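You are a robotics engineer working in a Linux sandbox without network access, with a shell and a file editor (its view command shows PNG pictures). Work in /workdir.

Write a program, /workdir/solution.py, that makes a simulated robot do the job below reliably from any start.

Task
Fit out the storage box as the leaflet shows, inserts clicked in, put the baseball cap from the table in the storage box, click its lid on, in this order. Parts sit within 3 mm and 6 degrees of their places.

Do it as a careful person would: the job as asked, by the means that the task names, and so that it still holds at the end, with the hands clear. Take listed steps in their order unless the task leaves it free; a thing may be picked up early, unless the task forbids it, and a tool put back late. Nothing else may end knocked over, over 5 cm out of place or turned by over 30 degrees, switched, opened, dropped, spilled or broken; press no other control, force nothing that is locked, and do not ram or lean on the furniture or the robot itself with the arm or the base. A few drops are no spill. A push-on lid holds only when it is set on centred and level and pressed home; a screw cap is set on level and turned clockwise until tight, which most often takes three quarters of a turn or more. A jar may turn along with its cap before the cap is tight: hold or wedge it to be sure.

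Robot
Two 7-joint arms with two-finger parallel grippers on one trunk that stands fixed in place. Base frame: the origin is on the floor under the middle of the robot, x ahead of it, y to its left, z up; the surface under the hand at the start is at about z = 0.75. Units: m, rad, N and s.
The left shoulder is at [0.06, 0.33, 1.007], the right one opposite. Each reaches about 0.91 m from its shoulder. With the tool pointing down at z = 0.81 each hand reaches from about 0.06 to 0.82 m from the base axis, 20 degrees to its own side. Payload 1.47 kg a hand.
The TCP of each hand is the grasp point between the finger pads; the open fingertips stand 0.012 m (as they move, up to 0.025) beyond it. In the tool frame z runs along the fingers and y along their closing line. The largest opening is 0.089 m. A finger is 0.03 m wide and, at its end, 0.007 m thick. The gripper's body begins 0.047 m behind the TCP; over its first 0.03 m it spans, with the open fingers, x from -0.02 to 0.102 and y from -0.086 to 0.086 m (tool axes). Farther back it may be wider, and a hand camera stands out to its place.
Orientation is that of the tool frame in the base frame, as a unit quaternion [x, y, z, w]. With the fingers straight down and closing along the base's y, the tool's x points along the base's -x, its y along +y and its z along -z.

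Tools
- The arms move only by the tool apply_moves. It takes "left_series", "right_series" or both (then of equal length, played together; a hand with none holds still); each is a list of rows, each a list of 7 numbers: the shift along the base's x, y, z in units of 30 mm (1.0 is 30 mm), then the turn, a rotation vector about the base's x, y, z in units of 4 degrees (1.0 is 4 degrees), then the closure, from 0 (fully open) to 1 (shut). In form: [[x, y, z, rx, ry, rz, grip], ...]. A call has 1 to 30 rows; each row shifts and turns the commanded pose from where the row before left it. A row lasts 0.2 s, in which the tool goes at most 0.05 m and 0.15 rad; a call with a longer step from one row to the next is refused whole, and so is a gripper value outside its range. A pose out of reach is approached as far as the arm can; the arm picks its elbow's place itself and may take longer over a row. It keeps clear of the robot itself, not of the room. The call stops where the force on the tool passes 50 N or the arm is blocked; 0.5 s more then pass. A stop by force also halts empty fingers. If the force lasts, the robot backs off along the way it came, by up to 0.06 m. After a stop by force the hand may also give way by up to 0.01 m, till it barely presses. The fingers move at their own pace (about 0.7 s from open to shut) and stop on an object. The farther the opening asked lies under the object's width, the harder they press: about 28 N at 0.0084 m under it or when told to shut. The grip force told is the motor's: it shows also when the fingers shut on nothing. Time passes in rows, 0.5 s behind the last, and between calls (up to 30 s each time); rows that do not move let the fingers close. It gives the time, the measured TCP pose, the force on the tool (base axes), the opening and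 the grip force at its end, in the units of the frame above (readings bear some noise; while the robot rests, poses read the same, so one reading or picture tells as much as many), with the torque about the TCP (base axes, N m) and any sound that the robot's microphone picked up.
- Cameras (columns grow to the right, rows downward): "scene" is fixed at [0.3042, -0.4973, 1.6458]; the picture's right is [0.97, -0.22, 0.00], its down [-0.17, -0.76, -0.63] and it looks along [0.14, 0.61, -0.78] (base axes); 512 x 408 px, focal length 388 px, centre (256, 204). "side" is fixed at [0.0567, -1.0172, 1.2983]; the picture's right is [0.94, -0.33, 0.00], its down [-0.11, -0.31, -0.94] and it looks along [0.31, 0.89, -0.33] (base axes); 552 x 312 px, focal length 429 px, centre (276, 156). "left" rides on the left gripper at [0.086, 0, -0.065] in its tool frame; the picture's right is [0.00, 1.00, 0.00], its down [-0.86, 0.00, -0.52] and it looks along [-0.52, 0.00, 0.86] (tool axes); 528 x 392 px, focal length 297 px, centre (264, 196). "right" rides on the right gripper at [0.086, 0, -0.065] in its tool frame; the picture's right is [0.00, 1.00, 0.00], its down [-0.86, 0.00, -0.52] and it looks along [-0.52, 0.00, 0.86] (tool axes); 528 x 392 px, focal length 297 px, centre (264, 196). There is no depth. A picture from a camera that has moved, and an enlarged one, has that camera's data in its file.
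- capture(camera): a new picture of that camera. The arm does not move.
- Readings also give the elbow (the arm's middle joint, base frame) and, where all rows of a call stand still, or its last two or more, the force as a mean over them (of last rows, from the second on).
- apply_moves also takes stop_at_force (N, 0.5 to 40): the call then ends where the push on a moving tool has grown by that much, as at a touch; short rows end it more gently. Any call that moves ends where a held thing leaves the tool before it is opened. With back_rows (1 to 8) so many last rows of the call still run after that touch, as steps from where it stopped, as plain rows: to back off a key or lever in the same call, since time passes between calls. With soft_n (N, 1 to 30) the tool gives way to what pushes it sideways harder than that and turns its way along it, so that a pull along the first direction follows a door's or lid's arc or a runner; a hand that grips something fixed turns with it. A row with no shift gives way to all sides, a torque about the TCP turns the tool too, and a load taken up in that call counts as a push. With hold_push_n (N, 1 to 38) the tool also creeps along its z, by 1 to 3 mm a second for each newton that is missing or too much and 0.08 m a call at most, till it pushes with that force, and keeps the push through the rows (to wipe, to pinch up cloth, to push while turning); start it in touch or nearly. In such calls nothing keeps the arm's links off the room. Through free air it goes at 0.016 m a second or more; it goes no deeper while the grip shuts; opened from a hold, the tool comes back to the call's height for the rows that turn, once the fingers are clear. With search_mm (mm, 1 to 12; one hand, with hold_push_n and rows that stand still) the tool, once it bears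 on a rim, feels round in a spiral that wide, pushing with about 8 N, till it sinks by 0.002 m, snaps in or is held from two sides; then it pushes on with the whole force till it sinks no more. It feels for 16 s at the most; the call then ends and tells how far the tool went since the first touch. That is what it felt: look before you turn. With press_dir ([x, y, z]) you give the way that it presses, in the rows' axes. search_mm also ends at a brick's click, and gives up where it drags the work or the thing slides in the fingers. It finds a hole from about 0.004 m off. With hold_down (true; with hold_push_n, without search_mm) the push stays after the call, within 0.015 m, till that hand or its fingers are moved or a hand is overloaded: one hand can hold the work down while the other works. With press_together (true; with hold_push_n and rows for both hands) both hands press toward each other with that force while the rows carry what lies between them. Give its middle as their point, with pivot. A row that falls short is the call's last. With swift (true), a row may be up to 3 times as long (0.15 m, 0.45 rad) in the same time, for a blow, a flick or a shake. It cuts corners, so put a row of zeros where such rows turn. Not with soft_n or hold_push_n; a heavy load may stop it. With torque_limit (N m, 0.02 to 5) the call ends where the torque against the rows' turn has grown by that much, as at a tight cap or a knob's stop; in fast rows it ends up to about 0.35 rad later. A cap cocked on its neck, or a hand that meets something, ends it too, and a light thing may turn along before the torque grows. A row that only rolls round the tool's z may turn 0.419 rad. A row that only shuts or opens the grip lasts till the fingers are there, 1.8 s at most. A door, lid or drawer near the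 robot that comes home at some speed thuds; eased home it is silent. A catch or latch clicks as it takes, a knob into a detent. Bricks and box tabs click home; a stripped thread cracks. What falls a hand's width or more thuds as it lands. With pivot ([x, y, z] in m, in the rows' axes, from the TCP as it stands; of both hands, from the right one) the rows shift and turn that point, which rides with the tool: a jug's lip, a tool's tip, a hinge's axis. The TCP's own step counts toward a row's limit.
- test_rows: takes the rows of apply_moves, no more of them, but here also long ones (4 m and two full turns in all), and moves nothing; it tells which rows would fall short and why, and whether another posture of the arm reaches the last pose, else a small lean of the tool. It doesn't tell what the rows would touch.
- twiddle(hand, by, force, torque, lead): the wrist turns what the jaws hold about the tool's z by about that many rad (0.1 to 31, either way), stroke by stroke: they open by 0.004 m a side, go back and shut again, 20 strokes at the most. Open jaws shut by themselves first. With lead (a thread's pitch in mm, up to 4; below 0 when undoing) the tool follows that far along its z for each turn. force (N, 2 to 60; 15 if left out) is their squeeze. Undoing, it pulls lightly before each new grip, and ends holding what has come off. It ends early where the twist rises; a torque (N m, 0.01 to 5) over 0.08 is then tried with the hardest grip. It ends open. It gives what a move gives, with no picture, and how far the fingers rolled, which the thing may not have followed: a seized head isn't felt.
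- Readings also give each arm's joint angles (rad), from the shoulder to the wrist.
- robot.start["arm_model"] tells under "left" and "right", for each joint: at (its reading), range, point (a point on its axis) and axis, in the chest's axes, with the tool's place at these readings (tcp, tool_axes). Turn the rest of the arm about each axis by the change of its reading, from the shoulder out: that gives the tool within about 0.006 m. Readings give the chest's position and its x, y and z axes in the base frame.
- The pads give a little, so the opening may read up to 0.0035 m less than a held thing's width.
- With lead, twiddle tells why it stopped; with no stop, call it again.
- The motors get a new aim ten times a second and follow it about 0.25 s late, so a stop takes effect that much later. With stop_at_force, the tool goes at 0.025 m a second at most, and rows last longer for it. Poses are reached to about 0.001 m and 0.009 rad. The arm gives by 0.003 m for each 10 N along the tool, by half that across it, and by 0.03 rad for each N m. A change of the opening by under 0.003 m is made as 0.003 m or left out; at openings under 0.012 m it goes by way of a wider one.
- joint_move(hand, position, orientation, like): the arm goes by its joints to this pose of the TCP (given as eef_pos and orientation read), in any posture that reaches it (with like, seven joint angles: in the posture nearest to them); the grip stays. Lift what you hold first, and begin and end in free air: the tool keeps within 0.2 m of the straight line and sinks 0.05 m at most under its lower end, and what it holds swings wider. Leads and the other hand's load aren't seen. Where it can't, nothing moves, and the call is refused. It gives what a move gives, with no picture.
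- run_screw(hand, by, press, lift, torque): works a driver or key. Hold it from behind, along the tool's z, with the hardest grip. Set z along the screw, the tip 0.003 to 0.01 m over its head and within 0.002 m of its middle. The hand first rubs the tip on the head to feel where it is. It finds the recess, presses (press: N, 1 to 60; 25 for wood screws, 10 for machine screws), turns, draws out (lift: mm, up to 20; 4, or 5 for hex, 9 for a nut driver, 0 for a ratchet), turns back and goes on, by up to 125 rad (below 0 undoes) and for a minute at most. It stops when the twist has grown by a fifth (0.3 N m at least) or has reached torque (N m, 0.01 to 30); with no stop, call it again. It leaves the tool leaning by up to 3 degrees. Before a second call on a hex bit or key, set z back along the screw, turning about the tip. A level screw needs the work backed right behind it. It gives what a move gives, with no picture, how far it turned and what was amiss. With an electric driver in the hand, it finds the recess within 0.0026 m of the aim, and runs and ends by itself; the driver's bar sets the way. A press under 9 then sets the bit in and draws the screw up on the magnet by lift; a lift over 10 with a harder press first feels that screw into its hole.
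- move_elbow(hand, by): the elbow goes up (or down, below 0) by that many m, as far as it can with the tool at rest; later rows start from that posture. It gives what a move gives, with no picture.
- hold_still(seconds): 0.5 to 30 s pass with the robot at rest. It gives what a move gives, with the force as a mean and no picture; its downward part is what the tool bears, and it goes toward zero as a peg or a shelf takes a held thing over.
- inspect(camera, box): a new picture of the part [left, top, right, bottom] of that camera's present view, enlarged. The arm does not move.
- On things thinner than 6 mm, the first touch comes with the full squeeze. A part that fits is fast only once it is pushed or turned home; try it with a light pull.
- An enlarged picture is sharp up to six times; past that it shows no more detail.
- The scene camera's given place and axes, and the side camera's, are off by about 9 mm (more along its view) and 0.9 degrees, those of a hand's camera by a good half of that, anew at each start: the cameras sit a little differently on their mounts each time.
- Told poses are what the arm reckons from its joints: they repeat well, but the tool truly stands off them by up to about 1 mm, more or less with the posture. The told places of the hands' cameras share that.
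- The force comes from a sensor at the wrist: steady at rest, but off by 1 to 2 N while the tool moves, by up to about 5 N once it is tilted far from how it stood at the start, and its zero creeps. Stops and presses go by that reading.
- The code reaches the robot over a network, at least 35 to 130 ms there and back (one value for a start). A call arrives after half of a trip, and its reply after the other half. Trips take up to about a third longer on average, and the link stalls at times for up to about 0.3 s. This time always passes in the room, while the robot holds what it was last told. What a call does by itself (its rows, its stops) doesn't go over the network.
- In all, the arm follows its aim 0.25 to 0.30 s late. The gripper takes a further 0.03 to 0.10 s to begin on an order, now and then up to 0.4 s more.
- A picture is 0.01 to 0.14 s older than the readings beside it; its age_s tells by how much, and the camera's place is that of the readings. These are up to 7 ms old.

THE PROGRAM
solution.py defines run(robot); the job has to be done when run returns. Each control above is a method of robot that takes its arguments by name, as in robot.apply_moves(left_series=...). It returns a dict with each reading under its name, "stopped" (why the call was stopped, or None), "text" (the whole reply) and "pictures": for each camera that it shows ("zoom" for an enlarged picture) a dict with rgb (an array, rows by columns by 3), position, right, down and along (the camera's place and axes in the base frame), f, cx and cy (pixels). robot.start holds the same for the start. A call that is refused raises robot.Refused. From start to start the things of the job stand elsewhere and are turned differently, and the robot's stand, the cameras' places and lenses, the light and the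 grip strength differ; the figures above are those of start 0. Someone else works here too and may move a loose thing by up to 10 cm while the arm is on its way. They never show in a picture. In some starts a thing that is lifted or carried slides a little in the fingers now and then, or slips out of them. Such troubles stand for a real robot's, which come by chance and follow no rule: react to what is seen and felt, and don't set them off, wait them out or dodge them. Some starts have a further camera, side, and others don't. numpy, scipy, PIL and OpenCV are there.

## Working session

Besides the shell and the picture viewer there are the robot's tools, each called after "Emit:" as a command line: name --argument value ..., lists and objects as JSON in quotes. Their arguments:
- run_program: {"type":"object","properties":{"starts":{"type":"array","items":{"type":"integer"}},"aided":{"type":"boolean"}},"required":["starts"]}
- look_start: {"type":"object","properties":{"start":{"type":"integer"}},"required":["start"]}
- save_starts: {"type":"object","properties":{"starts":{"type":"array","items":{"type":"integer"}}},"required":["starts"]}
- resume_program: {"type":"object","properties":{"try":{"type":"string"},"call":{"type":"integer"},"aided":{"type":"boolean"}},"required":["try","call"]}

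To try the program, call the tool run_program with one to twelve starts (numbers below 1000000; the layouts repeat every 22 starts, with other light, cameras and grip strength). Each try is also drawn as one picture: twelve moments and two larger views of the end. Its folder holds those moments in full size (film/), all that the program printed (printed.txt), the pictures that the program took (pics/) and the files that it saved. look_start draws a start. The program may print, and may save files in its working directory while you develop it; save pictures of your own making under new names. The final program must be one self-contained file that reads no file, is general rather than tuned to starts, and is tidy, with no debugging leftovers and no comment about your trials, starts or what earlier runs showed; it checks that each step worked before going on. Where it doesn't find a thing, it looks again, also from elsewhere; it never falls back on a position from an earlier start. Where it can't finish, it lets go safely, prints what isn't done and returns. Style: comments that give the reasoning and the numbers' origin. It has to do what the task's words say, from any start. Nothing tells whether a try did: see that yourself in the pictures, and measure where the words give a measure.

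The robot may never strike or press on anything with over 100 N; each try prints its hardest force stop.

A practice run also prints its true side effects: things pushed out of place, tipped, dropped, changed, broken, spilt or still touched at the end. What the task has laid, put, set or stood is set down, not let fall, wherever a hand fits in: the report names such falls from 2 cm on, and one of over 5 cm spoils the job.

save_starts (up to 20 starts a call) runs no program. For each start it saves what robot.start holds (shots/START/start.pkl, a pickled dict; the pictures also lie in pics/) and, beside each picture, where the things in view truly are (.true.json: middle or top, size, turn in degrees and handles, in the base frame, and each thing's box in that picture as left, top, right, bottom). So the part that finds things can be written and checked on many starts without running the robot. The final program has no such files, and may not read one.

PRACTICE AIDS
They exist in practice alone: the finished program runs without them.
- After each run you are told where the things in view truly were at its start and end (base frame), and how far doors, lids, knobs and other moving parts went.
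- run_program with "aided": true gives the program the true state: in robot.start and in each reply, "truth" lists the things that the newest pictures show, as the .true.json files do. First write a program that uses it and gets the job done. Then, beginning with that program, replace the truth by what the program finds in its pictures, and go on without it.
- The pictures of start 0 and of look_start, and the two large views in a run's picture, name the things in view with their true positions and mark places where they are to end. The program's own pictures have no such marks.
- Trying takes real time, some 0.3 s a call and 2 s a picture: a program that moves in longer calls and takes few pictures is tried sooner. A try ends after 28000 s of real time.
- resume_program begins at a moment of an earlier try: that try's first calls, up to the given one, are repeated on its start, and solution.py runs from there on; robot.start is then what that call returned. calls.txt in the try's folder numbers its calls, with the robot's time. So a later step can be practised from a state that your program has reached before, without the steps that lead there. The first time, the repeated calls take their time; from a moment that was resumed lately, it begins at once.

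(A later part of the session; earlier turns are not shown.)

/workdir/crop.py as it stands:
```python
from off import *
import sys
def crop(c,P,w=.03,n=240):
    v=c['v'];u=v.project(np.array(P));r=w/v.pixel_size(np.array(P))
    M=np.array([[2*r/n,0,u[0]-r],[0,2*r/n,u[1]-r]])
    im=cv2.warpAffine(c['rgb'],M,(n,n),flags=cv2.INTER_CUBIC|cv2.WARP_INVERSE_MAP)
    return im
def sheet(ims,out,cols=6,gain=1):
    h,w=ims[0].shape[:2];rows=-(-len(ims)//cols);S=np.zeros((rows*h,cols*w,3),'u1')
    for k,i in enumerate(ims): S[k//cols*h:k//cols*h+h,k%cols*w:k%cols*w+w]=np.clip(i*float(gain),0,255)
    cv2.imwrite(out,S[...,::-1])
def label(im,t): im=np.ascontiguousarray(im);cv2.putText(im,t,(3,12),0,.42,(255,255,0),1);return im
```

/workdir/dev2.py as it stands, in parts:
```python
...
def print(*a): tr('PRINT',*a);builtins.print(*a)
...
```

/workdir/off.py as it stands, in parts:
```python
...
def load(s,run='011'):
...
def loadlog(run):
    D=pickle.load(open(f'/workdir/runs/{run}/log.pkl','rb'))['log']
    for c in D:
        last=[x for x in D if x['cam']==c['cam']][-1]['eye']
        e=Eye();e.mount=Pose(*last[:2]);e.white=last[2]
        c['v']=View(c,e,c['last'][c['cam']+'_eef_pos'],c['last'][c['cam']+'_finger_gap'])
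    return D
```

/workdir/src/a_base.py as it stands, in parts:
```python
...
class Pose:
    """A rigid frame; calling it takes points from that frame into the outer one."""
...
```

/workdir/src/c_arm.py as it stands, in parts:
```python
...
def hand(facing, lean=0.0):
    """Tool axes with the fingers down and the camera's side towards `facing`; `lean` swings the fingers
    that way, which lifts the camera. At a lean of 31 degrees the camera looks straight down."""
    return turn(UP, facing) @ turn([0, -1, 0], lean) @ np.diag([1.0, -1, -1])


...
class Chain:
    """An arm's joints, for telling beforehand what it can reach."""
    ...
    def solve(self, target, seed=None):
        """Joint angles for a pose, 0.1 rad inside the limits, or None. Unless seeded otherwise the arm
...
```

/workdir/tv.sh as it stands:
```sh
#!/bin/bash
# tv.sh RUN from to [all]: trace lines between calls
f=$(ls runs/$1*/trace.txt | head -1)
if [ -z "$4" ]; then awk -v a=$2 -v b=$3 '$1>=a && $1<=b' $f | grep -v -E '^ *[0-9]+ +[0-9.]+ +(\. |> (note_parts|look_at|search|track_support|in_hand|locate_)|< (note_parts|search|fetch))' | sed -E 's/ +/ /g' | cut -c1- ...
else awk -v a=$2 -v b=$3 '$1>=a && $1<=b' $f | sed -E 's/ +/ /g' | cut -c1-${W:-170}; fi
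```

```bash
        self.support = next(filter(None, map(find_support, views[::-1])), self.board)
        self.box = find_clear(views[-1], BOX_LINES, TABLE) or beside
        self.locate_box()
        for view in views:
            self.note_parts(view)
        self.locate_cap(next(filter(None, (find_cap(view, self.on_table) for view in views[::-1])), beside).t)

    def ground(self):
        seated = [Part(kind, self.at_seat(kind, seat)) for kind, seat in self.seated]
        return chart_ground(self.board, self.box, self.cap, self.loose + seated, self.support if self.fitted else None)

    # ----- taking, carrying and setting down

    def reach_down(self, arm, target, ground, within=0.003):
        """Come down to a pose: briskly while there is room all round, feeling the way where there isn't."""
        tight = ground.depth(target(hand_points(round(arm.gap, 3))), 0.010) + 0.010
        arm.travel(target.shifted(max(0, tight) * UP), within)
        if tight > 0:
            arm.move(target, 0.005, within, guard=8)

    def pick(self, arm, part, grip, ground):
        """Take a part and lift it clear. Gives its pose in the tool's frame."""
        self.use(arm).open_to(grip.opening)
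        self.reach_down(arm, (ground.stance(part) * grip.tool).shifted(0.05 * UP), ground)
        view = arm.look()
        seen = Part.fitted(part.kind, view, [part.pose], [0.005] * 3 + [5] * 3, (10, 5, 2, 2))
        if seen.share < 0.6 or apart(seen.t, part.t) > 0.012:
            # A part that leans on something may fit badly and still be there.
            if seen.share > 0.6 or not part.shows_in(view):
                raise Trouble(f"the {part.kind.name} is no longer where it was")
            seen = part
        tool = ground.stance(seen) * grip.tool
        arm.move(tool.shifted(0.035 * UP), 0.01, 0.0015)
        arm.move(tool, 0.004, 0.001, guard=8)
        arm.open_to(grip.width - SQUEEZE)
        if not arm.gripping:
            raise Trouble(f"the fingers missed the {part.kind.name}")
        self.let_go = lambda: self.set_down(arm, part.kind, grip.held, tool, grip.opening, ground)
        arm.shift(0.03 * UP, 0.006)
        if part.kind is Support:
            arm.shift(way_out(arm, seen.corners, self.cap, self.box))
        return grip.held

    def carry(self, arm, kind, held, target, ground):
        """Carry a part to above a pose: low over the table if the arm can keep to that line, else by the joints."""
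        points = np.r_[hand_points(kind.width), held(kind.corners), held(0.5 * kind.corners)]
        path = ground.over(arm.line_to(target, 0.03), points)
        if arm.can_follow(path):
            arm.follow(path)
        else:
            arm.travel(Pose(target.R, (*target.t[:2], max(TRAVEL, path[-1].t[2]))))
        arm.move(path[-1], 0.012, 0.002)

    def set_down(self, arm, kind, held, tool, opening, ground):
        """Carry a part to where it stands with the tool about at this pose, lower it till it does, and let go."""
        self.carry(arm, kind, held, tool.shifted(0.03 * UP), ground)
        arm.move(tool.shifted(0.012 * UP), 0.005, 0.0015, guard=6)
        arm.touch(0.024)
        self.release(arm, opening)

    def release(self, arm, opening):
        self.let_go = None
        arm.open_to(opening)
        arm.shift(0.045 * UP, 0.006)

    def set_aside(self, part, ground):
        """Put a part down in the open, turned if need be, a step nearer to how the left hand has to take it."""
        arms = [self.left, self.right]
        for useful, arm in product((True, False), sorted(arms, key=lambda arm: arm is not self.arm)):
            for grip in islice(free_grips(arm, part, ground, useful), 4):
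                spot = free_spot(arm, arms, part, grip, ground, self.board.t[0] - 0.06)
                if spot:
                    self.set_down(arm, part.kind, self.pick(arm, part, grip, ground), spot[0], grip.opening, ground)
                    if part.kind is Support:
                        self.support = spot[1].pose
                    else:
                        self.loose.append(spot[1])
                    self.mishap = spot[1].t
                    arm.open_to(OPEN_GAP)
                    return True
        return False

    def fetch(self, kind):
        """Get a part of this kind into the left hand, held as it has to go in. Gives its pose in the tool's frame."""
        for _ in range(5):
            part = self.seek(kind)
            self.loose = [other for other in self.loose if other is not part]
            ground = self.ground()
            grip = next((grip for grip in free_grips(self.left, part, ground, True) if grip.seats), None)
            if grip:
                return self.pick(self.left, part, grip, ground)
            if not self.set_aside(part, ground):
                # What is in the way may have been moved since it was seen.
                self.loose += [part] * (kind is not Support)
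                self.locate_box()
                self.locate_cap(self.cap.t)
                raise Trouble(f"neither hand can get at the {kind.name}")
        raise Trouble(f"the {kind.name} won't lie so that it can be taken")

    def in_hand(self, view, kind, held):
        """Where a part really sits in the left hand; as it was believed to, if the view doesn't tell."""
        tool = self.left.pose
        guesses = [tool * held.nudged(np.multiply(kind.slide, [k, k, 0, 0, 0, 0])) for k in (0, -1.5, 1.5)]
        part = Part.fitted(kind, view, guesses, kind.slide, (10, 5, 2, 2), kind.held_contours)
        return tool.inverse() * part.pose if part.share > 0.5 else held

    def fingertips_on(self, point, R, gap):
        """Set the fingertips' lowest edge on a point. Tells whether something was there, within 5 mm of its height."""
        left = self.left
        left.open_to(gap)
        tool = Pose(R, point - R @ [-0.012 if R[2, 0] > 0.1 else 0, 0, tip_depth(gap)])
        left.travel(tool.shifted(0.03 * UP))
        left.move(tool.shifted(0.014 * UP), 0.005, 0.0008, guard=6)
        return left.touch(0.020) and left.pose.t[2] < tool.t[2] + 0.005

    # ----- the inserts

    def place_support(self):
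        left = self.left
        if self.mishap is not None:
            self.locate_box()
        held = self.fetch(Support)
        goal = self.box.shifted(BOX_FLOOR * UP)
        self.carry(left, Support, held, (goal * held.inverse()).shifted(0.115 * UP), self.ground())
        tool = goal * self.in_hand(left.look(), Support, held).inverse()
        left.move(tool.shifted(0.115 * UP), within=0.001)
        left.move(tool.shifted(0.016 * UP), 0.005, 0.001, guard=4)
        if not left.touch(0.030):
            raise Trouble("the support meets no floor")
        # Opened any wider, the gripper's linkage would meet the box's wall.
        self.release(left, 0.011)
        left.rise()
        left.open_to(OPEN_GAP)
        support = self.locate_support(goal.t)
        if apart(support.t, goal.t) > 0.015 or support.pose.tilt > 3 or abs(wrap(support.pose.yaw - goal.yaw)) > 5:
            raise Trouble("the support doesn't lie flat on the box's floor")
        self.fitted = True
        self.note_support(support.pose)
        # The cap may have lain on the support and been drawn along.
        self.locate_cap(self.cap.t)

    def insert(self, kind, seat):
        left = self.left
        held = self.fetch(kind)

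        def aim(height):
            return (self.at_seat(kind, seat) * held.inverse()).shifted(height * UP)

        self.carry(left, kind, held, aim(0.11), self.ground())
        view = left.look()
        held = self.in_hand(view, kind, held)
        if not self.track_support(view):
            raise Trouble("the support is no longer where it was")
        left.snapped = False
        # Pegs and sockets take a part from 2 mm off. One that has slid unseen is off the way the hand faces.
        for shift in (0, 0.003, -0.003):
            left.move(aim(0.025), 0.012, 0.0015)
            view = left.look()
            held = self.in_hand(view, kind, held)
            self.track_support(view)
            left.move(aim(0.018).shifted(shift * self.at_seat(kind, seat).R[:, 0]), 0.004, 0.0006)
            if left.touch(0.026) and left.pose.t[2] < aim(0.006).t[2]:
                break
        else:
            raise Trouble(f"the {kind.name} doesn't go into its seat")
        # A firm push would slide it in the grip, so that is left to the fingertips.
        left.press(6)
        home = Pose.level(*(left.pose * held).t[:2], self.at_seat(kind, seat).t[2])
        self.release(left, kind.width + 0.005)
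        if not self.fingertips_on(home((0, 0, kind.middle)), hand(facing_of(left.pose.R), 15), max(0, kind.width - 0.026)):
            raise Trouble(f"the {kind.name} is not felt in its seat")
        if not left.snapped:
            left.press(10 if kind is Rest else FIRM)       # the rest only sits on its pegs
        left.shift(0.03 * UP)
        if kind is not Rest and not left.snapped:
            self.loose.append(Part(kind, home * OVER, sure=kind is Capsule))
            raise Trouble(f"the {kind.name} doesn't click in this way up")
        self.seated.append((kind, seat))
        left.rise()
        left.open_to(OPEN_GAP)

    def check_inserts(self):
        """Look that all are still home, and fit again any that has been knocked out."""
        self.locate_box()
        view = self.left.look()
        for kind, seat in INSERTS:
            part = Part.fitted(kind, view, [self.at_seat(kind, seat)], [0.002] * 3 + [1] * 3, (3, 2, 2))
            print("check", kind.name, part.share, part.t - self.at_seat(kind, seat).t, part.shows_in(view))
            if (kind, seat) in self.seated and part.share < 0.4 and not part.shows_in(view):
                self.seated.remove((kind, seat))
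        for kind, seat in INSERTS:
            if (kind, seat) not in self.seated:
                self.insert(kind, seat)

    def centre_support(self):
        """The support can slide PLAY each way from the box's middle, more than the 3 mm allowed, and the clear
        walls can't be seen well enough to centre it. So it is held by a ring and pushed till the box slides
        along with it, and then drawn back by its play; first across the box, then along it."""
        left = self.left
        ring = Part(Ring, self.at_seat(Ring, RING_PEGS[0]))
        grip = Grip(ring, self.box.yaw + 90, 25, 0.003, 0.006, spare=0.010)
        tool = grip.tool.shifted(ring.t - Ring.middle * UP)
        left.open_to(grip.opening)
        self.reach_down(left, tool, self.ground(), 0.001)
        left.open_to(grip.width - SQUEEZE)
        if not left.gripping:
            raise Trouble("the fingers missed the ring")
        for way in self.box.R.T[:2]:
            start = left.pose
            for distance in (2 * PLAY + 0.002, PLAY + 0.002):
                left.move(start.shifted(distance * way), 0.002, 0.0006)
                left.look()
        self.release(left, grip.opening)
        left.rise()
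        left.open_to(OPEN_GAP)
        self.locate_box()

    # ----- the cap

    def put_cap(self):
        left = self.left
        self.locate_cap(self.likeliest(self.cap.t))
        facing = wrap(self.cap.yaw, 180)
        if apart(self.cap.pinch, self.box.t) < 0.12:          # the hand fits into the box only lengthwise
            facing = self.box.yaw + 90

        def pinching(R):
            return Pose(R, (self.cap.pinch - R @ [0, 0, tip_depth(0)]) * [1, 1, 0] + (TABLE + 0.024) * UP)

        R = next((R for R in (hand(facing, lean) for lean in (25, 35, 45, 10)) if left.reaches(pinching(R))), None)
        if R is None:
            raise Trouble("the cap is out of reach")
        left.open_to(0.06)
        self.reach_down(left, pinching(R).shifted(0.08 * UP), self.ground())
        again = find_cap(left.look(), self.on_table)
        if again is None or apart(again.pinch, self.cap.pinch) > 0.05:
            raise Trouble("the cap is no longer where it was")
        self.cap.pinch = again.pinch
        tool = pinching(R)
        left.move(Pose(R, (*tool.t[:2], left.pose.t[2])), 0.005, guard=8)
        left.touch(left.pose.t[2] - tool.t[2] + 0.01)
        left.open_to(0)
        print("cap pinch", left.pose.t, left.gap, left.read("grasp_force"))
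        if not left.gripping:
            raise Trouble("the fingers caught no cloth")

        def put_back():
            left.move(Pose(R, (*tool.t[:2], left.pose.t[2])), 0.012)
            left.move(tool.shifted(0.035 * UP), 0.012)
            self.release(left, 0.04)

        self.let_go = put_back
        # Pinched at the flower it hangs 155 mm. Its back lands first, and is left lying as the hand draws
        # the brim's way; that spreads it along the box.
        left.shift((TABLE + 0.29 - left.pose.t[2]) * UP, 0.012)
        back = 1 if abs(wrap(self.cap.yaw - facing)) < 90 else -1
        for y, z in ((0.04, 0.29), (0.04, 0.18), (0.008, 0.13), (-0.017, 0.10), (-0.017, 0.075)):
            left.move(Pose(hand(self.box.yaw + 90, 25), self.box((0, back * y, z))), 0.012)
            if z > 0.2 and not self.track_support(left.look()):
                print("support not tracked under the cap")
        self.release(left, 0.04)
        left.rise()
        left.open_to(OPEN_GAP)
        view = self.look_at(self.box.t, 0.43, left)
        self.track_support(view)
        cap = find_cap(view, self.on_table, TABLE + BOX_RIM)
        if cap:
            print("cap in box", np.abs(self.box.inverse()(cap.outline)[:, :2]).max(axis=0))
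        if cap is None or (np.abs(self.box.inverse()(cap.outline)[:, :2]) > [0.109, 0.176]).any():
            raise Trouble("the cap is not all inside the box")

    # ----- the lid

    def drag_lid(self, point, by):
        """Drag the lid with the fingertips on this point of its top."""
        left = self.left
        self.fingertips_on(point, hand(left.azimuth(point), 15), 0.06)
        left.shift(-0.002 * UP)
        left.shift(by, 0.005, settle=1)
        left.shift(0.04 * UP)
        left.open_to(OPEN_GAP)

    def lay_lid(self):
        left = self.left
        near = self.box.t + [-0.05, 0.3, 0]
        for _ in range(4):
            lid = self.search("lid", lambda view: find_clear(view, LID_LINES, TABLE), near, 0.36, left)
            edge = find_table_edge(left.look(), lid)
            if edge is None:
                raise Trouble("the table's edge is not seen beside the lid")
            place, grip = plan_lid(left, lid, self.box, edge)
            print("lid", lid.t, lid.yaw, edge, place.t - lid.t, 90 - bearing(grip.R[:, 2]))
            if apart(place.t, lid.t) < 0.004:
                break
            # Drawn from behind its middle, it follows straight.
            by = place.t - lid.t + [0, 0.003, 0]
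            self.drag_lid(lid.t + LID_TOP * UP - 0.03 * unit(by), by)
            near = place.t
        else:
            raise Trouble("the lid won't slide out over the table's edge")
        tool = lid * grip
        back = -0.06 * tool.R[:, 2]
        left.open_to(0.045)
        left.rise()
        left.repose(tool.shifted(back + 0.21 * UP), SIDEWAYS)
        self.let_go = self.leave_lid
        left.move(tool.shifted(back + 0.03 * UP), 0.012)
        left.move(tool.shifted(back), 0.005, 0.001, guard=8)
        left.move(tool, 0.005, 0.001, guard=6)
        left.open_to(0)
        print("lid pinch", left.gap)
        if not 0.010 < left.gap < 0.019:
            raise Trouble("the fingers missed the lid")
        left.shift(0.25 * UP, 0.008)
        # Its far corner is set on the rim first, and the lid then lowered about that corner, till the
        # gripper's body is just above the rim.
        seat = (self.box * grip).shifted(LID_SEAT * UP)
        span = ((rounded_rectangle(*LID_SIZE, 0)[0] - grip.t) @ grip.R[:, 2]).max()

        def hinged(angle):
            angle = np.radians(angle)
            return seat.shifted(span * np.sin(angle) * UP + (0.006 + span * (1 - np.cos(angle))) * seat.R[:, 2])

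        left.move(hinged(LID_SAG).shifted(0.05 * UP), 0.015, 0.001)
        for angle in np.linspace(LID_SAG, np.degrees(np.arcsin(0.036 / span)), 4):
            left.move(hinged(angle), 0.005, 0.001, guard=6)
        self.leave_lid()

    def leave_lid(self):
        """Draw the level fingers off the lid, sinking so that it slides down the lower one, and turn the hand down again."""
        left, self.let_go = self.left, None
        back = -left.pose.R[:, 2]
        left.open_to(max(0.022, left.gap))
        left.shift(0.044 * back - 0.008 * UP, 0.003)
        left.shift(0.031 * back, 0.004)
        left.rise(TRAVEL + 0.07)
        left.travel(looking_at(self.box.t, 0.43, 0))
        left.open_to(OPEN_GAP)

    def lid_on_box(self):
        view = self.look_at(self.box.t, 0.43, self.left)
        self.track_support(view)
        lids = (find_clear(view, LID_LINES, TABLE + LID_SEAT + riding) for riding in (0, 0.007))
        return next((lid for lid in lids if lid and apart(lid.t, self.box.t) < 0.15), None)

    def close_lid(self):
        left = self.left
        if self.lid_on_box() is None:
            self.lay_lid()
        for _ in range(6):
            lid = self.lid_on_box()
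            if lid is None:
                raise Trouble("the lid is not seen on the box")
            print("lid on box", lid.t - self.box.t, lid.yaw - self.box.yaw)
            # Dragged at one end, it turns about the other.
            end = max(([0, y, LID_TOP] for y in (-0.11, 0.11)), key=lambda end: apart(lid(end), self.box(end)))
            if apart(lid(end), self.box(end)) < 0.006:
                break
            self.drag_lid(lid(end), (self.box(end) - lid(end)) * [1, 1, 0])
        left.snapped = False
        if not self.fingertips_on(self.box((0, 0, LID_SEAT + LID_TOP)), hand(left.azimuth(lid.t)), 0):
            raise Trouble("the lid doesn't lie down on the rim")
        left.press(FIRM)
        left.shift(0.03 * UP)
        if not left.snapped:
            raise Trouble("the lid doesn't click")
        left.rise(TRAVEL + 0.1)

    # ----- going through them

    def recover(self):
        """Set down what is held, and get the hand up and open."""
        arm, self.mishap = self.arm, self.arm.pose.t
        let_go, self.let_go = self.let_go, None
        if let_go and (arm.gripping or let_go == self.leave_lid):
            let_go()
            self.mishap = arm.pose.t
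        arm.open_to(arm.gap + 0.006)
        arm.rise()
        arm.open_to(OPEN_GAP)

    def attempt(self, name, step):
        for _ in range(TRIES):
            try:
                step()
                return True
            except (Trouble, self.robot.Refused) as trouble:
                print(f"{name}: {trouble}")
            for _ in range(2):
                try:
                    self.recover()
                    break
                except (Trouble, self.robot.Refused) as trouble:
                    print(f"{name}, letting go: {trouble}")
        return False

    def steps(self):
        return [("looking over the table", self.survey),
                ("laying in the crown support", self.place_support),
                *((f"fitting a {kind.name}", partial(self.insert, kind, seat)) for kind, seat in INSERTS),
                ("checking the inserts", self.check_inserts),
                ("centring the crown support", self.centre_support),
                ("putting in the cap", self.put_cap),
                ("clicking the lid on", self.close_lid)]


def run(robot):
    job = Job(robot)
    steps = job.steps()
    for k, (name, step) in enumerate(steps):
        if not job.attempt(name, step):
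            print("Not done: " + "; ".join(name for name, _ in steps[k:]))
            return
    print("The box is fitted out, the cap is in it and the lid is clicked on.")
'''
head=head.replace('''FIRM = 46 ''','''INSERTS = [(Rest, REST_SEAT)] + [(Ring, peg) for peg in RING_PEGS] + [(Capsule, socket) for socket in SOCKETS]
PLAY = 0.004                  # of the support in the box, each way
TRIES = 7
FIRM = 46 ''')
open('/workdir/src/e_job.py','w').write(head+body)
s=open('/workdir/dev2.py').read()
s=s.replace("if n not in('capture','inspect'):","if n not in('capture','inspect','test_rows'):")
s=s.replace("'on_table','arm_near','use','ground')","'on_table','arm_near','use','ground','at_seat','note_support','likeliest')")
s=s.replace("return ('Part',x.kind.__name__,plain(x.pose))","return ('Part',x.kind.__name__,plain(x.pose),bool(x.sure))").replace("return Part(globals()[p[1]],rich(p[2]))","return Part(globals()[p[1]],rich(p[2]),sure=len(p)>3 and p[3])")
s=s.replace("not in('robot','let_go','k')","not in('robot','let_go','k','arm')")
s=s.replace("'%s%s%.2f'%(x.kind.__name__,short(x.pose),x.share)","'%s%s%.2f%s'%(x.kind.__name__,short(x.pose),x.share,' sure'*int(x.sure))")
open('/workdir/dev2.py','w').write(s)
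E
cat > exp/p1.py <<'E'
def _play(self):
    left=self.left
    self.locate_box()
    ring = Part(Ring, self.at_seat(Ring, RING_PEGS[0]))
    grip = Grip(ring, self.box.yaw + 90, 25, 0.003, 0.006, spare=0.010)
    tool = grip.tool.shifted(ring.t - Ring.middle * UP)
    left.open_to(grip.opening)
    self.reach_down(left, tool, self.ground(), 0.001)
    left.open_to(grip.width - SQUEEZE)
    def show(tag):
        left.look();t={x['name']:x for x in LOG[-1]['read']['truth']}
        b,s=t.get('storage box'),t.get('crown support')
        print(tag,left.pose.t,left.force.round(1),b and (b['centre'],b['yaw']),s and (s['centre'],s['yaw'],s['tilt']))
    show('start')
    for way in self.box.R.T[:2]:
        start=left.pose
        for d in (.0103,-.0106,.0112,-.0099,-.0059):
            left.move(start.shifted(d*way),.002,.0006);show('%.4f'%d)
    self.release(left,grip.opening)
    self.seated=self.seated[:2]
    left.snapped=False
    print(self.fingertips_on(self.support((0,-.065,PLATE))+0*UP,hand(self.box.yaw+90,15),0));left.press(46);print('support click',left.snapped)
    left.shift(.03*UP);left.rise();left.open_to(OPEN_GAP);self.locate_box()
    for t in (looking_at(self.box.t,.3,0),looking_at(self.box.t+[.9,0,0],.3,0)): left.can_follow(left.line_to(t,.03))
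_st=Job.steps
Job.steps=lambda self:_st(self)[:5]+[('play',partial(_play,self))]+_st(self)[-2:]
TRIES=2
E
python3 build.py dev 025_start9 5 exp/p1.py; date
```

```text
resume at call 195
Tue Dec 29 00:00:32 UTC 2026
```

Emit:
resume_program --try "025_start9" --call 195 --aided true

```text
start 9: the program ran to its end; ended at 570 s after 199 calls; force stops 0; side effects: none; picture: runs/028_start9/film.png
truly, at the start (base frame, m): storage box middle [0.457, 0.298, 0.8], turned -90.0 degrees; crown support middle [0.4, 0.08, 0.779], turned 91.0 degrees; brim rest middle [0.294, -0.309, 0.768], turned -45.0 degrees; cedar ring middle [0.272, -0.2, 0.766], turned -92.0 degrees; drying capsule middle [0.408, -0.244, 0.768], turned 54.0 degrees; cedar ring middle [0.407, -0.331, 0.763], turned -1.0 degrees; drying capsule middle [0.349, -0.191, 0.768], turned 66.0 degrees; baseball cap middle [0.66, 0.045, 0.766], its own corners [[0.522, 0.125, 0.766], [0.525, -0.022, 0.757], [0.74, -0.03, 0.768], [0.734, 0.101, 0.756]], 73% lying open; storage box top [0.457, 0.298, 0.753], turned -90.0 degrees; box lid middle [0.405, 0.613, 0.758], turned -92.0 degrees; cap storage board middle [0.346, -0.077, 0.754], turned -92.0 degrees
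truly, at the end (base frame, m): storage box middle [0.457, 0.291, 0.8], turned -87.0 degrees; crown support middle [0.457, 0.293, 0.774], turned -87.0 degrees; brim rest middle [0.359, 0.289, 0.765], turned -87.0 degrees; cedar ring middle [0.465, 0.293, 0.763], turned -8.0 degrees; drying capsule middle [0.408, -0.244, 0.768], turned 54.0 degrees; cedar ring middle [0.407, -0.331, 0.763], turned -1.0 degrees; drying capsule middle [0.349, -0.191, 0.768], turned 66.0 degrees; baseball cap middle [0.469, 0.297, 0.784], its own corners [[0.318, 0.328, 0.77], [0.375, 0.196, 0.757], [0.577, 0.262, 0.786], [0.509, 0.335, 0.756]], 60% lying open; box lid middle [0.348, 0.631, 0.757], turned -103.0 degrees; cap brush middle [0.509, -0.628, 0.766], turned -62.0 degrees; lint roller roll middle [0.522, -0.807, 0.776], turned to 0.0 degrees (shut 0.0, open 360.0); lint roller middle [0.515, -0.858, 0.776], turned 82.0 degrees; sponge middle [0.69, -0.685, 0.766]
truly, parts that move: lint roller roll turns from 0 (shut) to 360 (open) degrees: 0 at the start, 0 to 0 on the way, 0 at the end
play: the left hand stopped 21 mm short (out of reach)
start [0.46   0.3016 0.7836] [-0.6  0.3  0.5] ([0.454, 0.299, 0.8], -90.0) ([0.457, 0.301, 0.774], -90.0, 0)
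0.0103 [0.4599 0.2911 0.7834] [-0.2  1.3  0.3] ([0.455, 0.295, 0.8], -90.0) ([0.457, 0.291, 0.774], -90.0, 0)
-0.0106 [0.4609 0.3118 0.7835] [-0.9  0.4  0.3] ([0.455, 0.308, 0.8], -90.0) ([0.458, 0.312, 0.774], -90.0, 0)
0.0112 [0.4593 0.2908 0.7834] [-0.2  0.8  0.6] ([0.456, 0.294, 0.8], -90.0) ([0.456, 0.29, 0.774], -90.0, 0)
-0.0099 [0.4601 0.3115 0.7835] [-0.8  0.5  0.2] ([0.457, 0.307, 0.8], -90.0) ([0.457, 0.311, 0.774], -90.0, 0)
-0.0059 [0.4599 0.3071 0.7834] [-0.3  0.7  0.4] ([0.457, 0.307, 0.8], -90.0) ([0.457, 0.307, 0.774], -90.0, 0)
0.0103 [0.4703 0.3076 0.7836] [-0.7  0.5  0.5] ([0.463, 0.307, 0.8], -90.0) ([0.467, 0.307, 0.774], -90.0, 0)
-0.0106 [0.4498 0.307  0.7835] [ 0.2 -0.4  0.1] ([0.451, 0.307, 0.8], -90.0) ([0.447, 0.307, 0.774], -90.0, 0)
0.0112 [0.4708 0.307  0.7835] [-0.8  0.4  0.5] ([0.463, 0.307, 0.8], -90.0) ([0.468, 0.307, 0.774], -90.0, 0)
-0.0099 [0.45   0.3069 0.7834] [-0.2  0.9  0.5] ([0.451, 0.307, 0.8], -90.0) ([0.447, 0.307, 0.774], -90.0, 0)
-0.0059 [0.4537 0.3074 0.7834] [-0.8  0.6  0.4] ([0.451, 0.307, 0.8], -90.0) ([0.45, 0.307, 0.774], -90.0, 0)
False
support click False
TEST every row is in reach
TEST left hand would fall short: row 8, 9, 10, 11, 12, 13, 14, 15 (row 8: the arm is stretched; short by 0.009 m and 0.0 rad; no clear posture reaches the last pose from here)
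cap pinch [0.6462 0.0485 0.7801] 0.0029 27.2
support not tracked under the cap
cap in box [0.0689 0.1154]
lid [0.4044 0.6118 0.75  ] -92.16716454644342 0.6968779584853234 [0.     0.0227 0.    ] 45.0
lid [0.4056 0.6349 0.75  ] -92.0862600192725 0.6978573759698263 [0.     0.0008 0.    ] 45.0
lid pinch 0.0147
clicking the lid on: what the left hand held has slipped out
clicking the lid on: the lid is nowhere to be seen
Not done: clicking the lid on
```

```bash
cd /workdir; W=190 ./tv.sh 028 195 207 all; echo ...; grep -n -A22 'fingertips_on' runs/028_start9/trace.txt | head -30 | sed -E 's/ +/ /g' | cut -c1-170; echo ...; grep -B6 -A12 'left the tool' runs/028_start9/trace.txt | sed -E 's/ +/ /g' | cut -c1-200
```

```text
 195 0.0 ==== step 5 play
 195 0.0 > locate_box
 195 0.0 > locate_support [0.4554 0.3016 0.7524]
 195 0.0 > search crown support . [0.4554 0.3016 0.7524] 0.3600 left
 195 0.0 > look_at [0.4554 0.3016 0.7524] 0.3600 left
 195 0.0 > repose P([0.4151 0.3016 1.0097] yaw 0.0 tilt 148.8)
 196 283.9 . l joint 0 [0.415 0.3017 1.0104] F [-0.3 1.2 0.1] g 0.0888 0.1 
 197 284.9 . l apply 2 [0.4153 0.3017 1.0093] F [-0.2 0.9 0.6] g 0.0888 0.0 
 198 284.9 PIC 0 left age box [0.454, 0.299, 0.8] y-90.0 t0; support [0.456, 0.301, 0.774] y-90.0 t0; im rest [0.358, 0.302, 0.765] y-90.0 t0; ar ring [0.464, 0.301, 0.763] y-10.0 t0; capsul
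 198 284.9 < search P([0.4558 0.3004 0.7511] yaw -90.1 tilt 0.3)
 198 284.9 < locate_support SupportP([0.4558 0.3004 0.7511] yaw -90.1 tilt 0.3)0.00
 199 286.2 . l apply 1 [0.4152 0.3015 1.0093] F [-0.4 1.1 0.7] g 0.0472 0.0 
 199 286.2 > reach_down left P([0.4596 0.3004 0.7831] yaw -0.1 tilt 155.0) . 0.0010
 199 286.2 > repose P([0.4596 0.3004 0.96 ] yaw -0.1 tilt 155.0)
 200 287.4 . l joint 0 [0.4602 0.3 0.9601] F [-0.5 0.6 0.8] g 0.0472 0.0 
 201 290.8 . l apply 14 [0.4596 0.3005 0.8137] F [-0.3 0.5 0.6] g 0.0472 0.2 
 202 291.8 . l apply 8 [0.4596 0.3015 0.8096] F [-0.1 0.2 0.5] g 0.0472 0.0 ["left hand out of reach, approached as far as the arm can: row 2 (row 2: the arm can't take that pose from this p
 203 292.8 . l apply 7 [0.459 0.301 0.8051] F [0. 0.6 0.6] g 0.0472 0.1 ["left hand out of reach, approached as far as the arm can: row 2 (row 2: the arm can't take that pose from this postu
 204 293.8 . l apply 6 [0.4586 0.3013 0.8034] F [-0.3 0.5 0.5] g 0.0472 0.2 ["left hand out of reach, approached as far as the arm can: row 2 (row 2: the arm can't take that pose from this p
 204 293.8 PRINT play: the left hand stopped 21 mm short (out of reach)
 204 293.8 > recover
 205 294.8 . l apply 1 [0.4585 0.3013 0.8034] F [-0.3 0.5 0.7] g 0.0531 0.0 
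 206 295.6 . l apply 8 [0.4585 0.3013 0.8034] F [-0.3 0.6 0.7] g 0.0531 0.1 ["left hand out of reach, approached as far as the arm can: row 1 (row 1: the arm can't take that pose from this p
 207 296.8 . l apply 1 [0.4585 0.3013 0.8034] F [-0.3 0.4 0.9] g 0.0888 0.1 
 207 296.8 > locate_box
 207 296.8 > locate_support [0.4558 0.3004 0.7511]
 207 296.8 > search crown support . [0.4558 0.3004 0.7511] 0.3600 left
 207 296.8 > look_at [0.4558 0.3004 0.7511] 0.3600 left
...
87: 248 348.3 > fingertips_on [0.3912 0.3016 0.7533] [[ 0.9659 0.0015 0.2588]
88- [ 0.0015 -1. 0.0004]
89- [ 0.2588 0. -0.9659]] 0
90- 249 349.5 . l apply 1 [0.4536 0.3072 0.8288] F [-0.5 1.1 0.4] g 0.0 22.8 
91- 250 352.3 . l apply 7 [0.4538 0.3079 0.9586] F [-0.4 0.4 0.5] g 0.0 23.0 
92- 250 352.3 > repose P([0.3965 0.3016 0.96 ] yaw 0.1 tilt 165.0)
93- 251 353.4 . l joint 0 [0.3962 0.3017 0.9597] F [-0.3 0. 0.2] g 0.0 23.0 
94- 252 356.8 . l apply 14 [0.3964 0.3016 0.8099] F [-0.5 0.3 0.3] g 0.0 22.9 
95- 253 358.4 . l apply 5 [0.3965 0.3019 0.794 ] F [-0.6 0.1 0.5] g 0.0 22.6 
96- 254 359.4 . l apply 2 [0.3964 0.3018 0.7941] F [-0.4 0.5 0.5] g 0.0 22.7 
97- 255 360.4 . l apply 2 [0.3967 0.3009 0.7929] F [-0.3 0.4 0.2] g 0.0 22.8 
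98- 255 360.4 > touch 0.0200
99- 256 362.1 . l apply 14 [0.3968 0.3006 0.7878] F [-0.2 0.2 0.5] g 0.0 22.8 stopped in row 6 (left hand): the force on the tool changed by as much as was asked; the com
100- 257 363.3 . l apply 3 [0.397 0.3012 0.7877] F [-1.3 -0.7 4.8] g 0.0 22.4 
101- 258 364.1 . l apply 1 [0.3969 0.3011 0.7878] F [-0.2 0.1 0.7] g 0.0 22.9 
102- 258 364.1 < touch True
103: 258 364.1 < fingertips_on False
104- 258 364.1 PRINT False
105- 258 364.1 > press 46
106- 259 364.8 . l apply 1 [0.3977 0.3011 0.7877] F [-2.1 0. 7.2] g 0.0 23.2 
107- 260 365.6 . l apply 1 [0.3977 0.3011 0.7875] F [-3.1 1.5 14. ] g 0.0 22.4 
108- 261 366.4 . l apply 1 [0.3978 0.3011 0.7875] F [-2.3 2.3 19. ] g 0.0 23.0 
109- 262 367.2 . l apply 1 [0.3977 0.301 0.7874] F [-4.5 2.5 27.6] g 0.0 21.9 
110- 263 368.0 . l apply 1 [0.3977 0.3011 0.7873] F [-3.6 1.4 33.7] g 0.0 22.3 
111- 264 368.8 . l apply 1 [0.3978 0.301 0.7873] F [-5.3 2.5 42.3] g 0.0 22.3 
112- 265 369.7 . l apply 1 [0.3981 0.3011 0.7873] F [ 0.2 -0.3 39. ] g 0.0 21.5 
113- 266 370.6 . l apply 1 [0.3979 0.3011 0.7873] F [-1.7 2.7 47.2] g 0.0 22.1 
114- 267 371.6 . l apply 2 [0.3974 0.3014 0.7879] F [0. 0.6 0.5] g 0.0 22.8 
115- 267 371.6 PRINT support click False
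116- 268 372.8 . l apply 3 [0.3967 0.3013 0.8176] F [-0.5 0. 0.3] g 0.0 22.6 
...
 334 483.5 . l apply 2 [0.252 0.7295 0.757 ] F [-2.1 2. 3.1] g 0.0448 0.0 
 335 484.5 . l apply 2 [0.2525 0.7307 0.7578] F [-2.4 1.8 3.3] g 0.0448 0.1 
 336 485.7 . l apply 1 [0.2528 0.7303 0.7587] F [-2.7 2.3 5.1] g 0.0147 27.8 
 336 485.7 PRINT lid pinch 0.0147
 337 492.3 . l apply 30 [0.2527 0.7307 0.9921] F [-2.7 2.5 2.5] g 0.0104 27.6 
 338 493.3 . l apply 2 [0.2528 0.7305 1.0077] F [-2.6 2.1 1.9] g 0.0104 27.7 
 339 495.8 . l apply 25 [0.2758 0.5868 1.0071] F [-2.5 2.3 3.2] g 0.0 23.0 stopped in row 10 (left hand): the held thing left the tool; the commanded pose is now the measured one 
 339 495.8 PRINT clicking the lid on: what the left hand held has slipped out
 339 495.8 > recover
 339 495.8 > leave_lid
 340 496.8 . l apply 1 [0.2758 0.5868 1.007 ] F [-2.5 2.3 3.1] g 0.0221 0.1 
 341 500.3 . l apply 15 [0.2458 0.6189 0.9993] F [-2.5 2.2 2.8] g 0.0221 0.2 
 342 502.5 . l apply 8 [0.2244 0.6406 0.9999] F [-2.2 1.3 2.5] g 0.0221 0.2 
 343 503.5 . l apply 2 [0.2243 0.6407 1.0296] F [-2.7 2.3 3.4] g 0.0221 0.1 
 343 503.5 > repose P([0.4107 0.3054 1.0797] yaw 0.0 tilt 148.8)
 344 506.1 . l joint 0 [0.4106 0.305 1.0801] F [-0.5 0.5 0.4] g 0.0221 0.0 
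 345 507.1 . l apply 2 [0.4107 0.3049 1.079 ] F [-0.5 0.6 0.3] g 0.0221 0.1 
 346 508.3 . l apply 1 [0.4107 0.3049 1.079 ] F [-0.6 0.8 0.3] g 0.0888 0.0 
 347 509.1 . l apply 1 [0.4107 0.3049 1.079 ] F [-0.5 0.6 0.4] g 0.0888 0.1 
```

View /workdir/runs/028_start9/film.png

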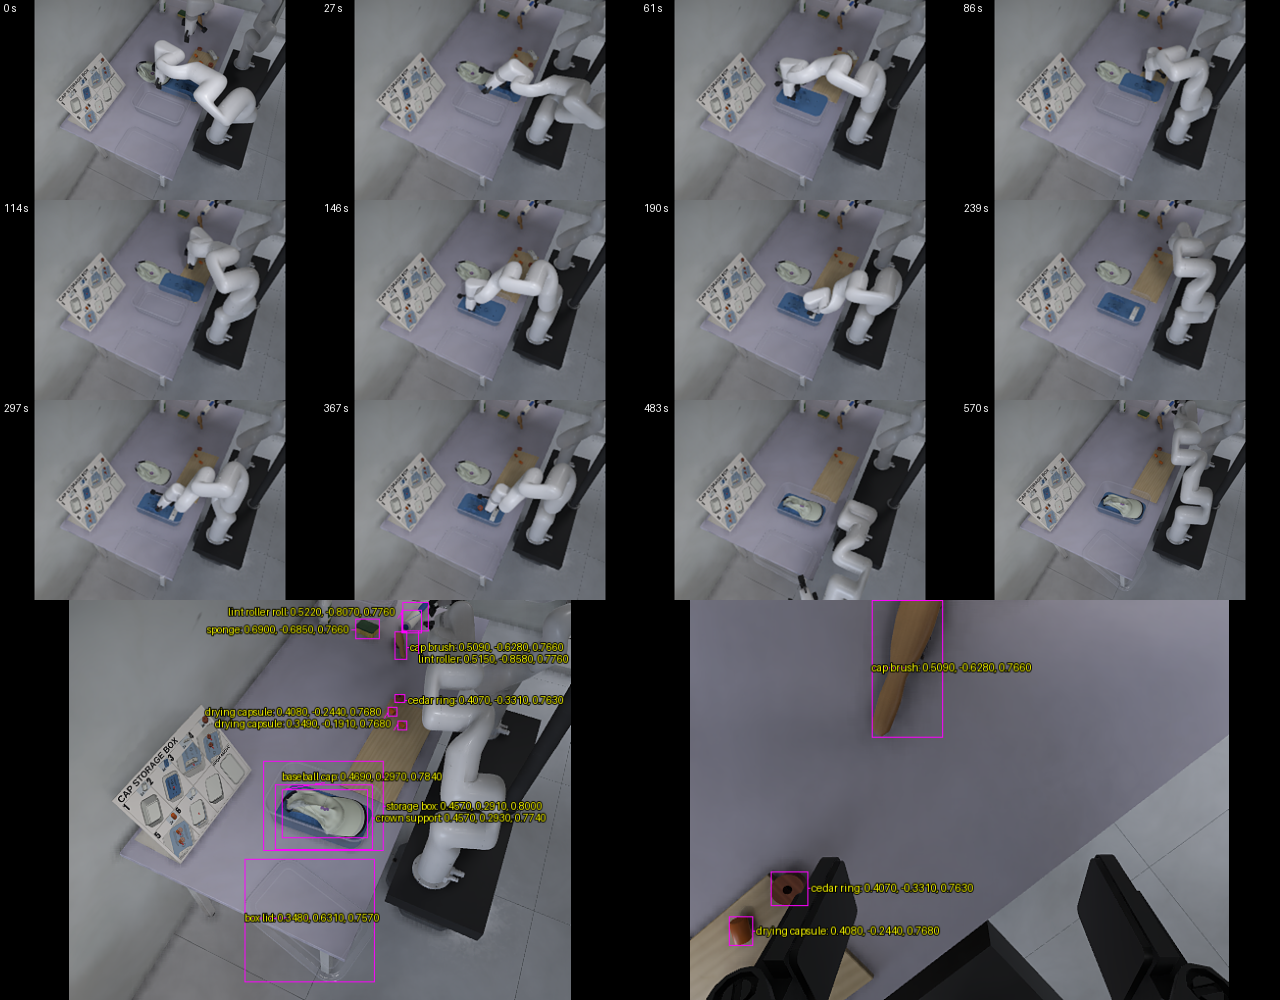

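```bash
cd /workdir; grep -m2 'out of reach, app' runs/028_start9/trace.txt | cut -c90-400; grep -E 'PIC.*(box|lid|cap)' runs/028_start9/trace.txt | tail -9 | sed -E 's/ +/ /g' | cut -c1-250; python3 - <<'E'
from crop import *
D=loadlog('028_start9')
for k in (0,1,2): print(D[k]['call'],D[k]['last']['left_joint angles'],D[k]['last']['left_elbow'])
st=pickle.load(open('shots/9/start.pkl','rb'));ch=Chain(st,'left');print(ch.limits.T)
for z in(.96,.81,.783): print(ch.solve(Pose(hand(0,25),(.4596,.3,z))))
n=[k for k,c in enumerate(D) if c['call']>347];print(len(D),n)
sheet([label(cv2.resize(D[k]['rgb'],None,fx=.9,fy=.9),str(k)) for k in n[:6]],'v/a.png',3)
E
```

```text
hand out of reach, approached as far as the arm can: row 2 (row 2: the arm can't take that pose from this posture; short by 0.004 m and 0.0 rad)"]
d out of reach, approached as far as the arm can: row 2 (row 2: the arm can't take that pose from this posture; short by 0.003 m and 0.0 rad)"]
 222 315.8 PIC 3 left age box [0.455, 0.295, 0.8] y-90.0 t0; support [0.457, 0.291, 0.774] y-90.0 t0; im rest [0.359, 0.291, 0.765] y-90.0 t0; ar ring [0.465, 0.291, 0.763] y-10.0 t0
 226 320.8 PIC 4 left age box [0.455, 0.308, 0.8] y-90.0 t0; support [0.458, 0.312, 0.774] y-90.0 t0; im rest [0.36, 0.312, 0.765] y-90.0 t0; ar ring [0.466, 0.312, 0.763] y-10.0 t0; ar ring [0.407, -0.331, 0.763] y-1.0 t16
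 232 328.9 PIC 6 left age box [0.457, 0.307, 0.8] y-90.0 t0; ar ring [0.465, 0.311, 0.763] y-10.0 t0; ar ring [0.407, -0.331, 0.763] y-1.0 t16
 238 334.4 PIC 8 left age box [0.463, 0.307, 0.8] y-90.0 t0; support [0.467, 0.307, 0.774] y-90.0 t0; im rest [0.369, 0.307, 0.765] y-90.0 t0; ar ring [0.475, 0.307, 0.763] y-10.0 t0; ar ring [0.407, -0.331, 0.763] y-1.0 t16
 240 337.5 PIC 9 left age box [0.451, 0.307, 0.8] y-90.0 t0; support [0.447, 0.307, 0.774] y-90.0 t0; im rest [0.348, 0.307, 0.765] y-90.0 t0; ar ring [0.455, 0.307, 0.763] y-10.0 t0
 294 417.8 PIC 18 left all cap [0.52, 0.302, 0.981] yNone t1.038
 304 433.4 PIC 19 left all cap [0.465, 0.31, 0.784] yNone t0.822
 327 468.0 PIC 23 left box lid [0.406, 0.636, 0.758] y-92.0 t0
 350 510.9 PIC 25 left age box [0.457, 0.291, 0.8] y-87.0 t0; support [0.457, 0.293, 0.774] y-87.0 t0; im rest [0.359, 0.289, 0.765] y-87.0 t0; ar ring [0.465, 0.293, 0.763] y-8.0 t0; ar ring [0.407, -0.331, 0.763] y-1.0 t16; all cap [0.469, 0.297, 0
198 [0.089, -0.834, 0.01, 2.801, -0.068, 0.634, 0.143] [-0.1209, 0.3451, 1.2431]
211 [0.096, -0.833, 0.007, 2.803, -0.079, 0.628, 0.148] [-0.1209, 0.347, 1.243]
220 [-0.946, 0.194, 0.799, 2.59, -1.782, 0.065, 1.588] [0.144, 0.3831, 1.2881]
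[[-3.05 -2.02 -3.05 -0.05 -3.05 -1.66 -3.05]
 [ 3.05  2.06  3.05  3.16  3.05  3.11  3.05]]
[ 0.08 -0.5   0.01  2.7  -0.06  0.51  0.13]
[-0.9  -0.05  0.93  2.84 -0.26 -0.1   0.3 ]
[ 0.24  0.1  -0.07  2.83  0.29 -0.23 -0.13]
40 [25, 26, 27, 28, 29, 30, 31, 32, 33, 34, 35, 36, 37, 38, 39]
```

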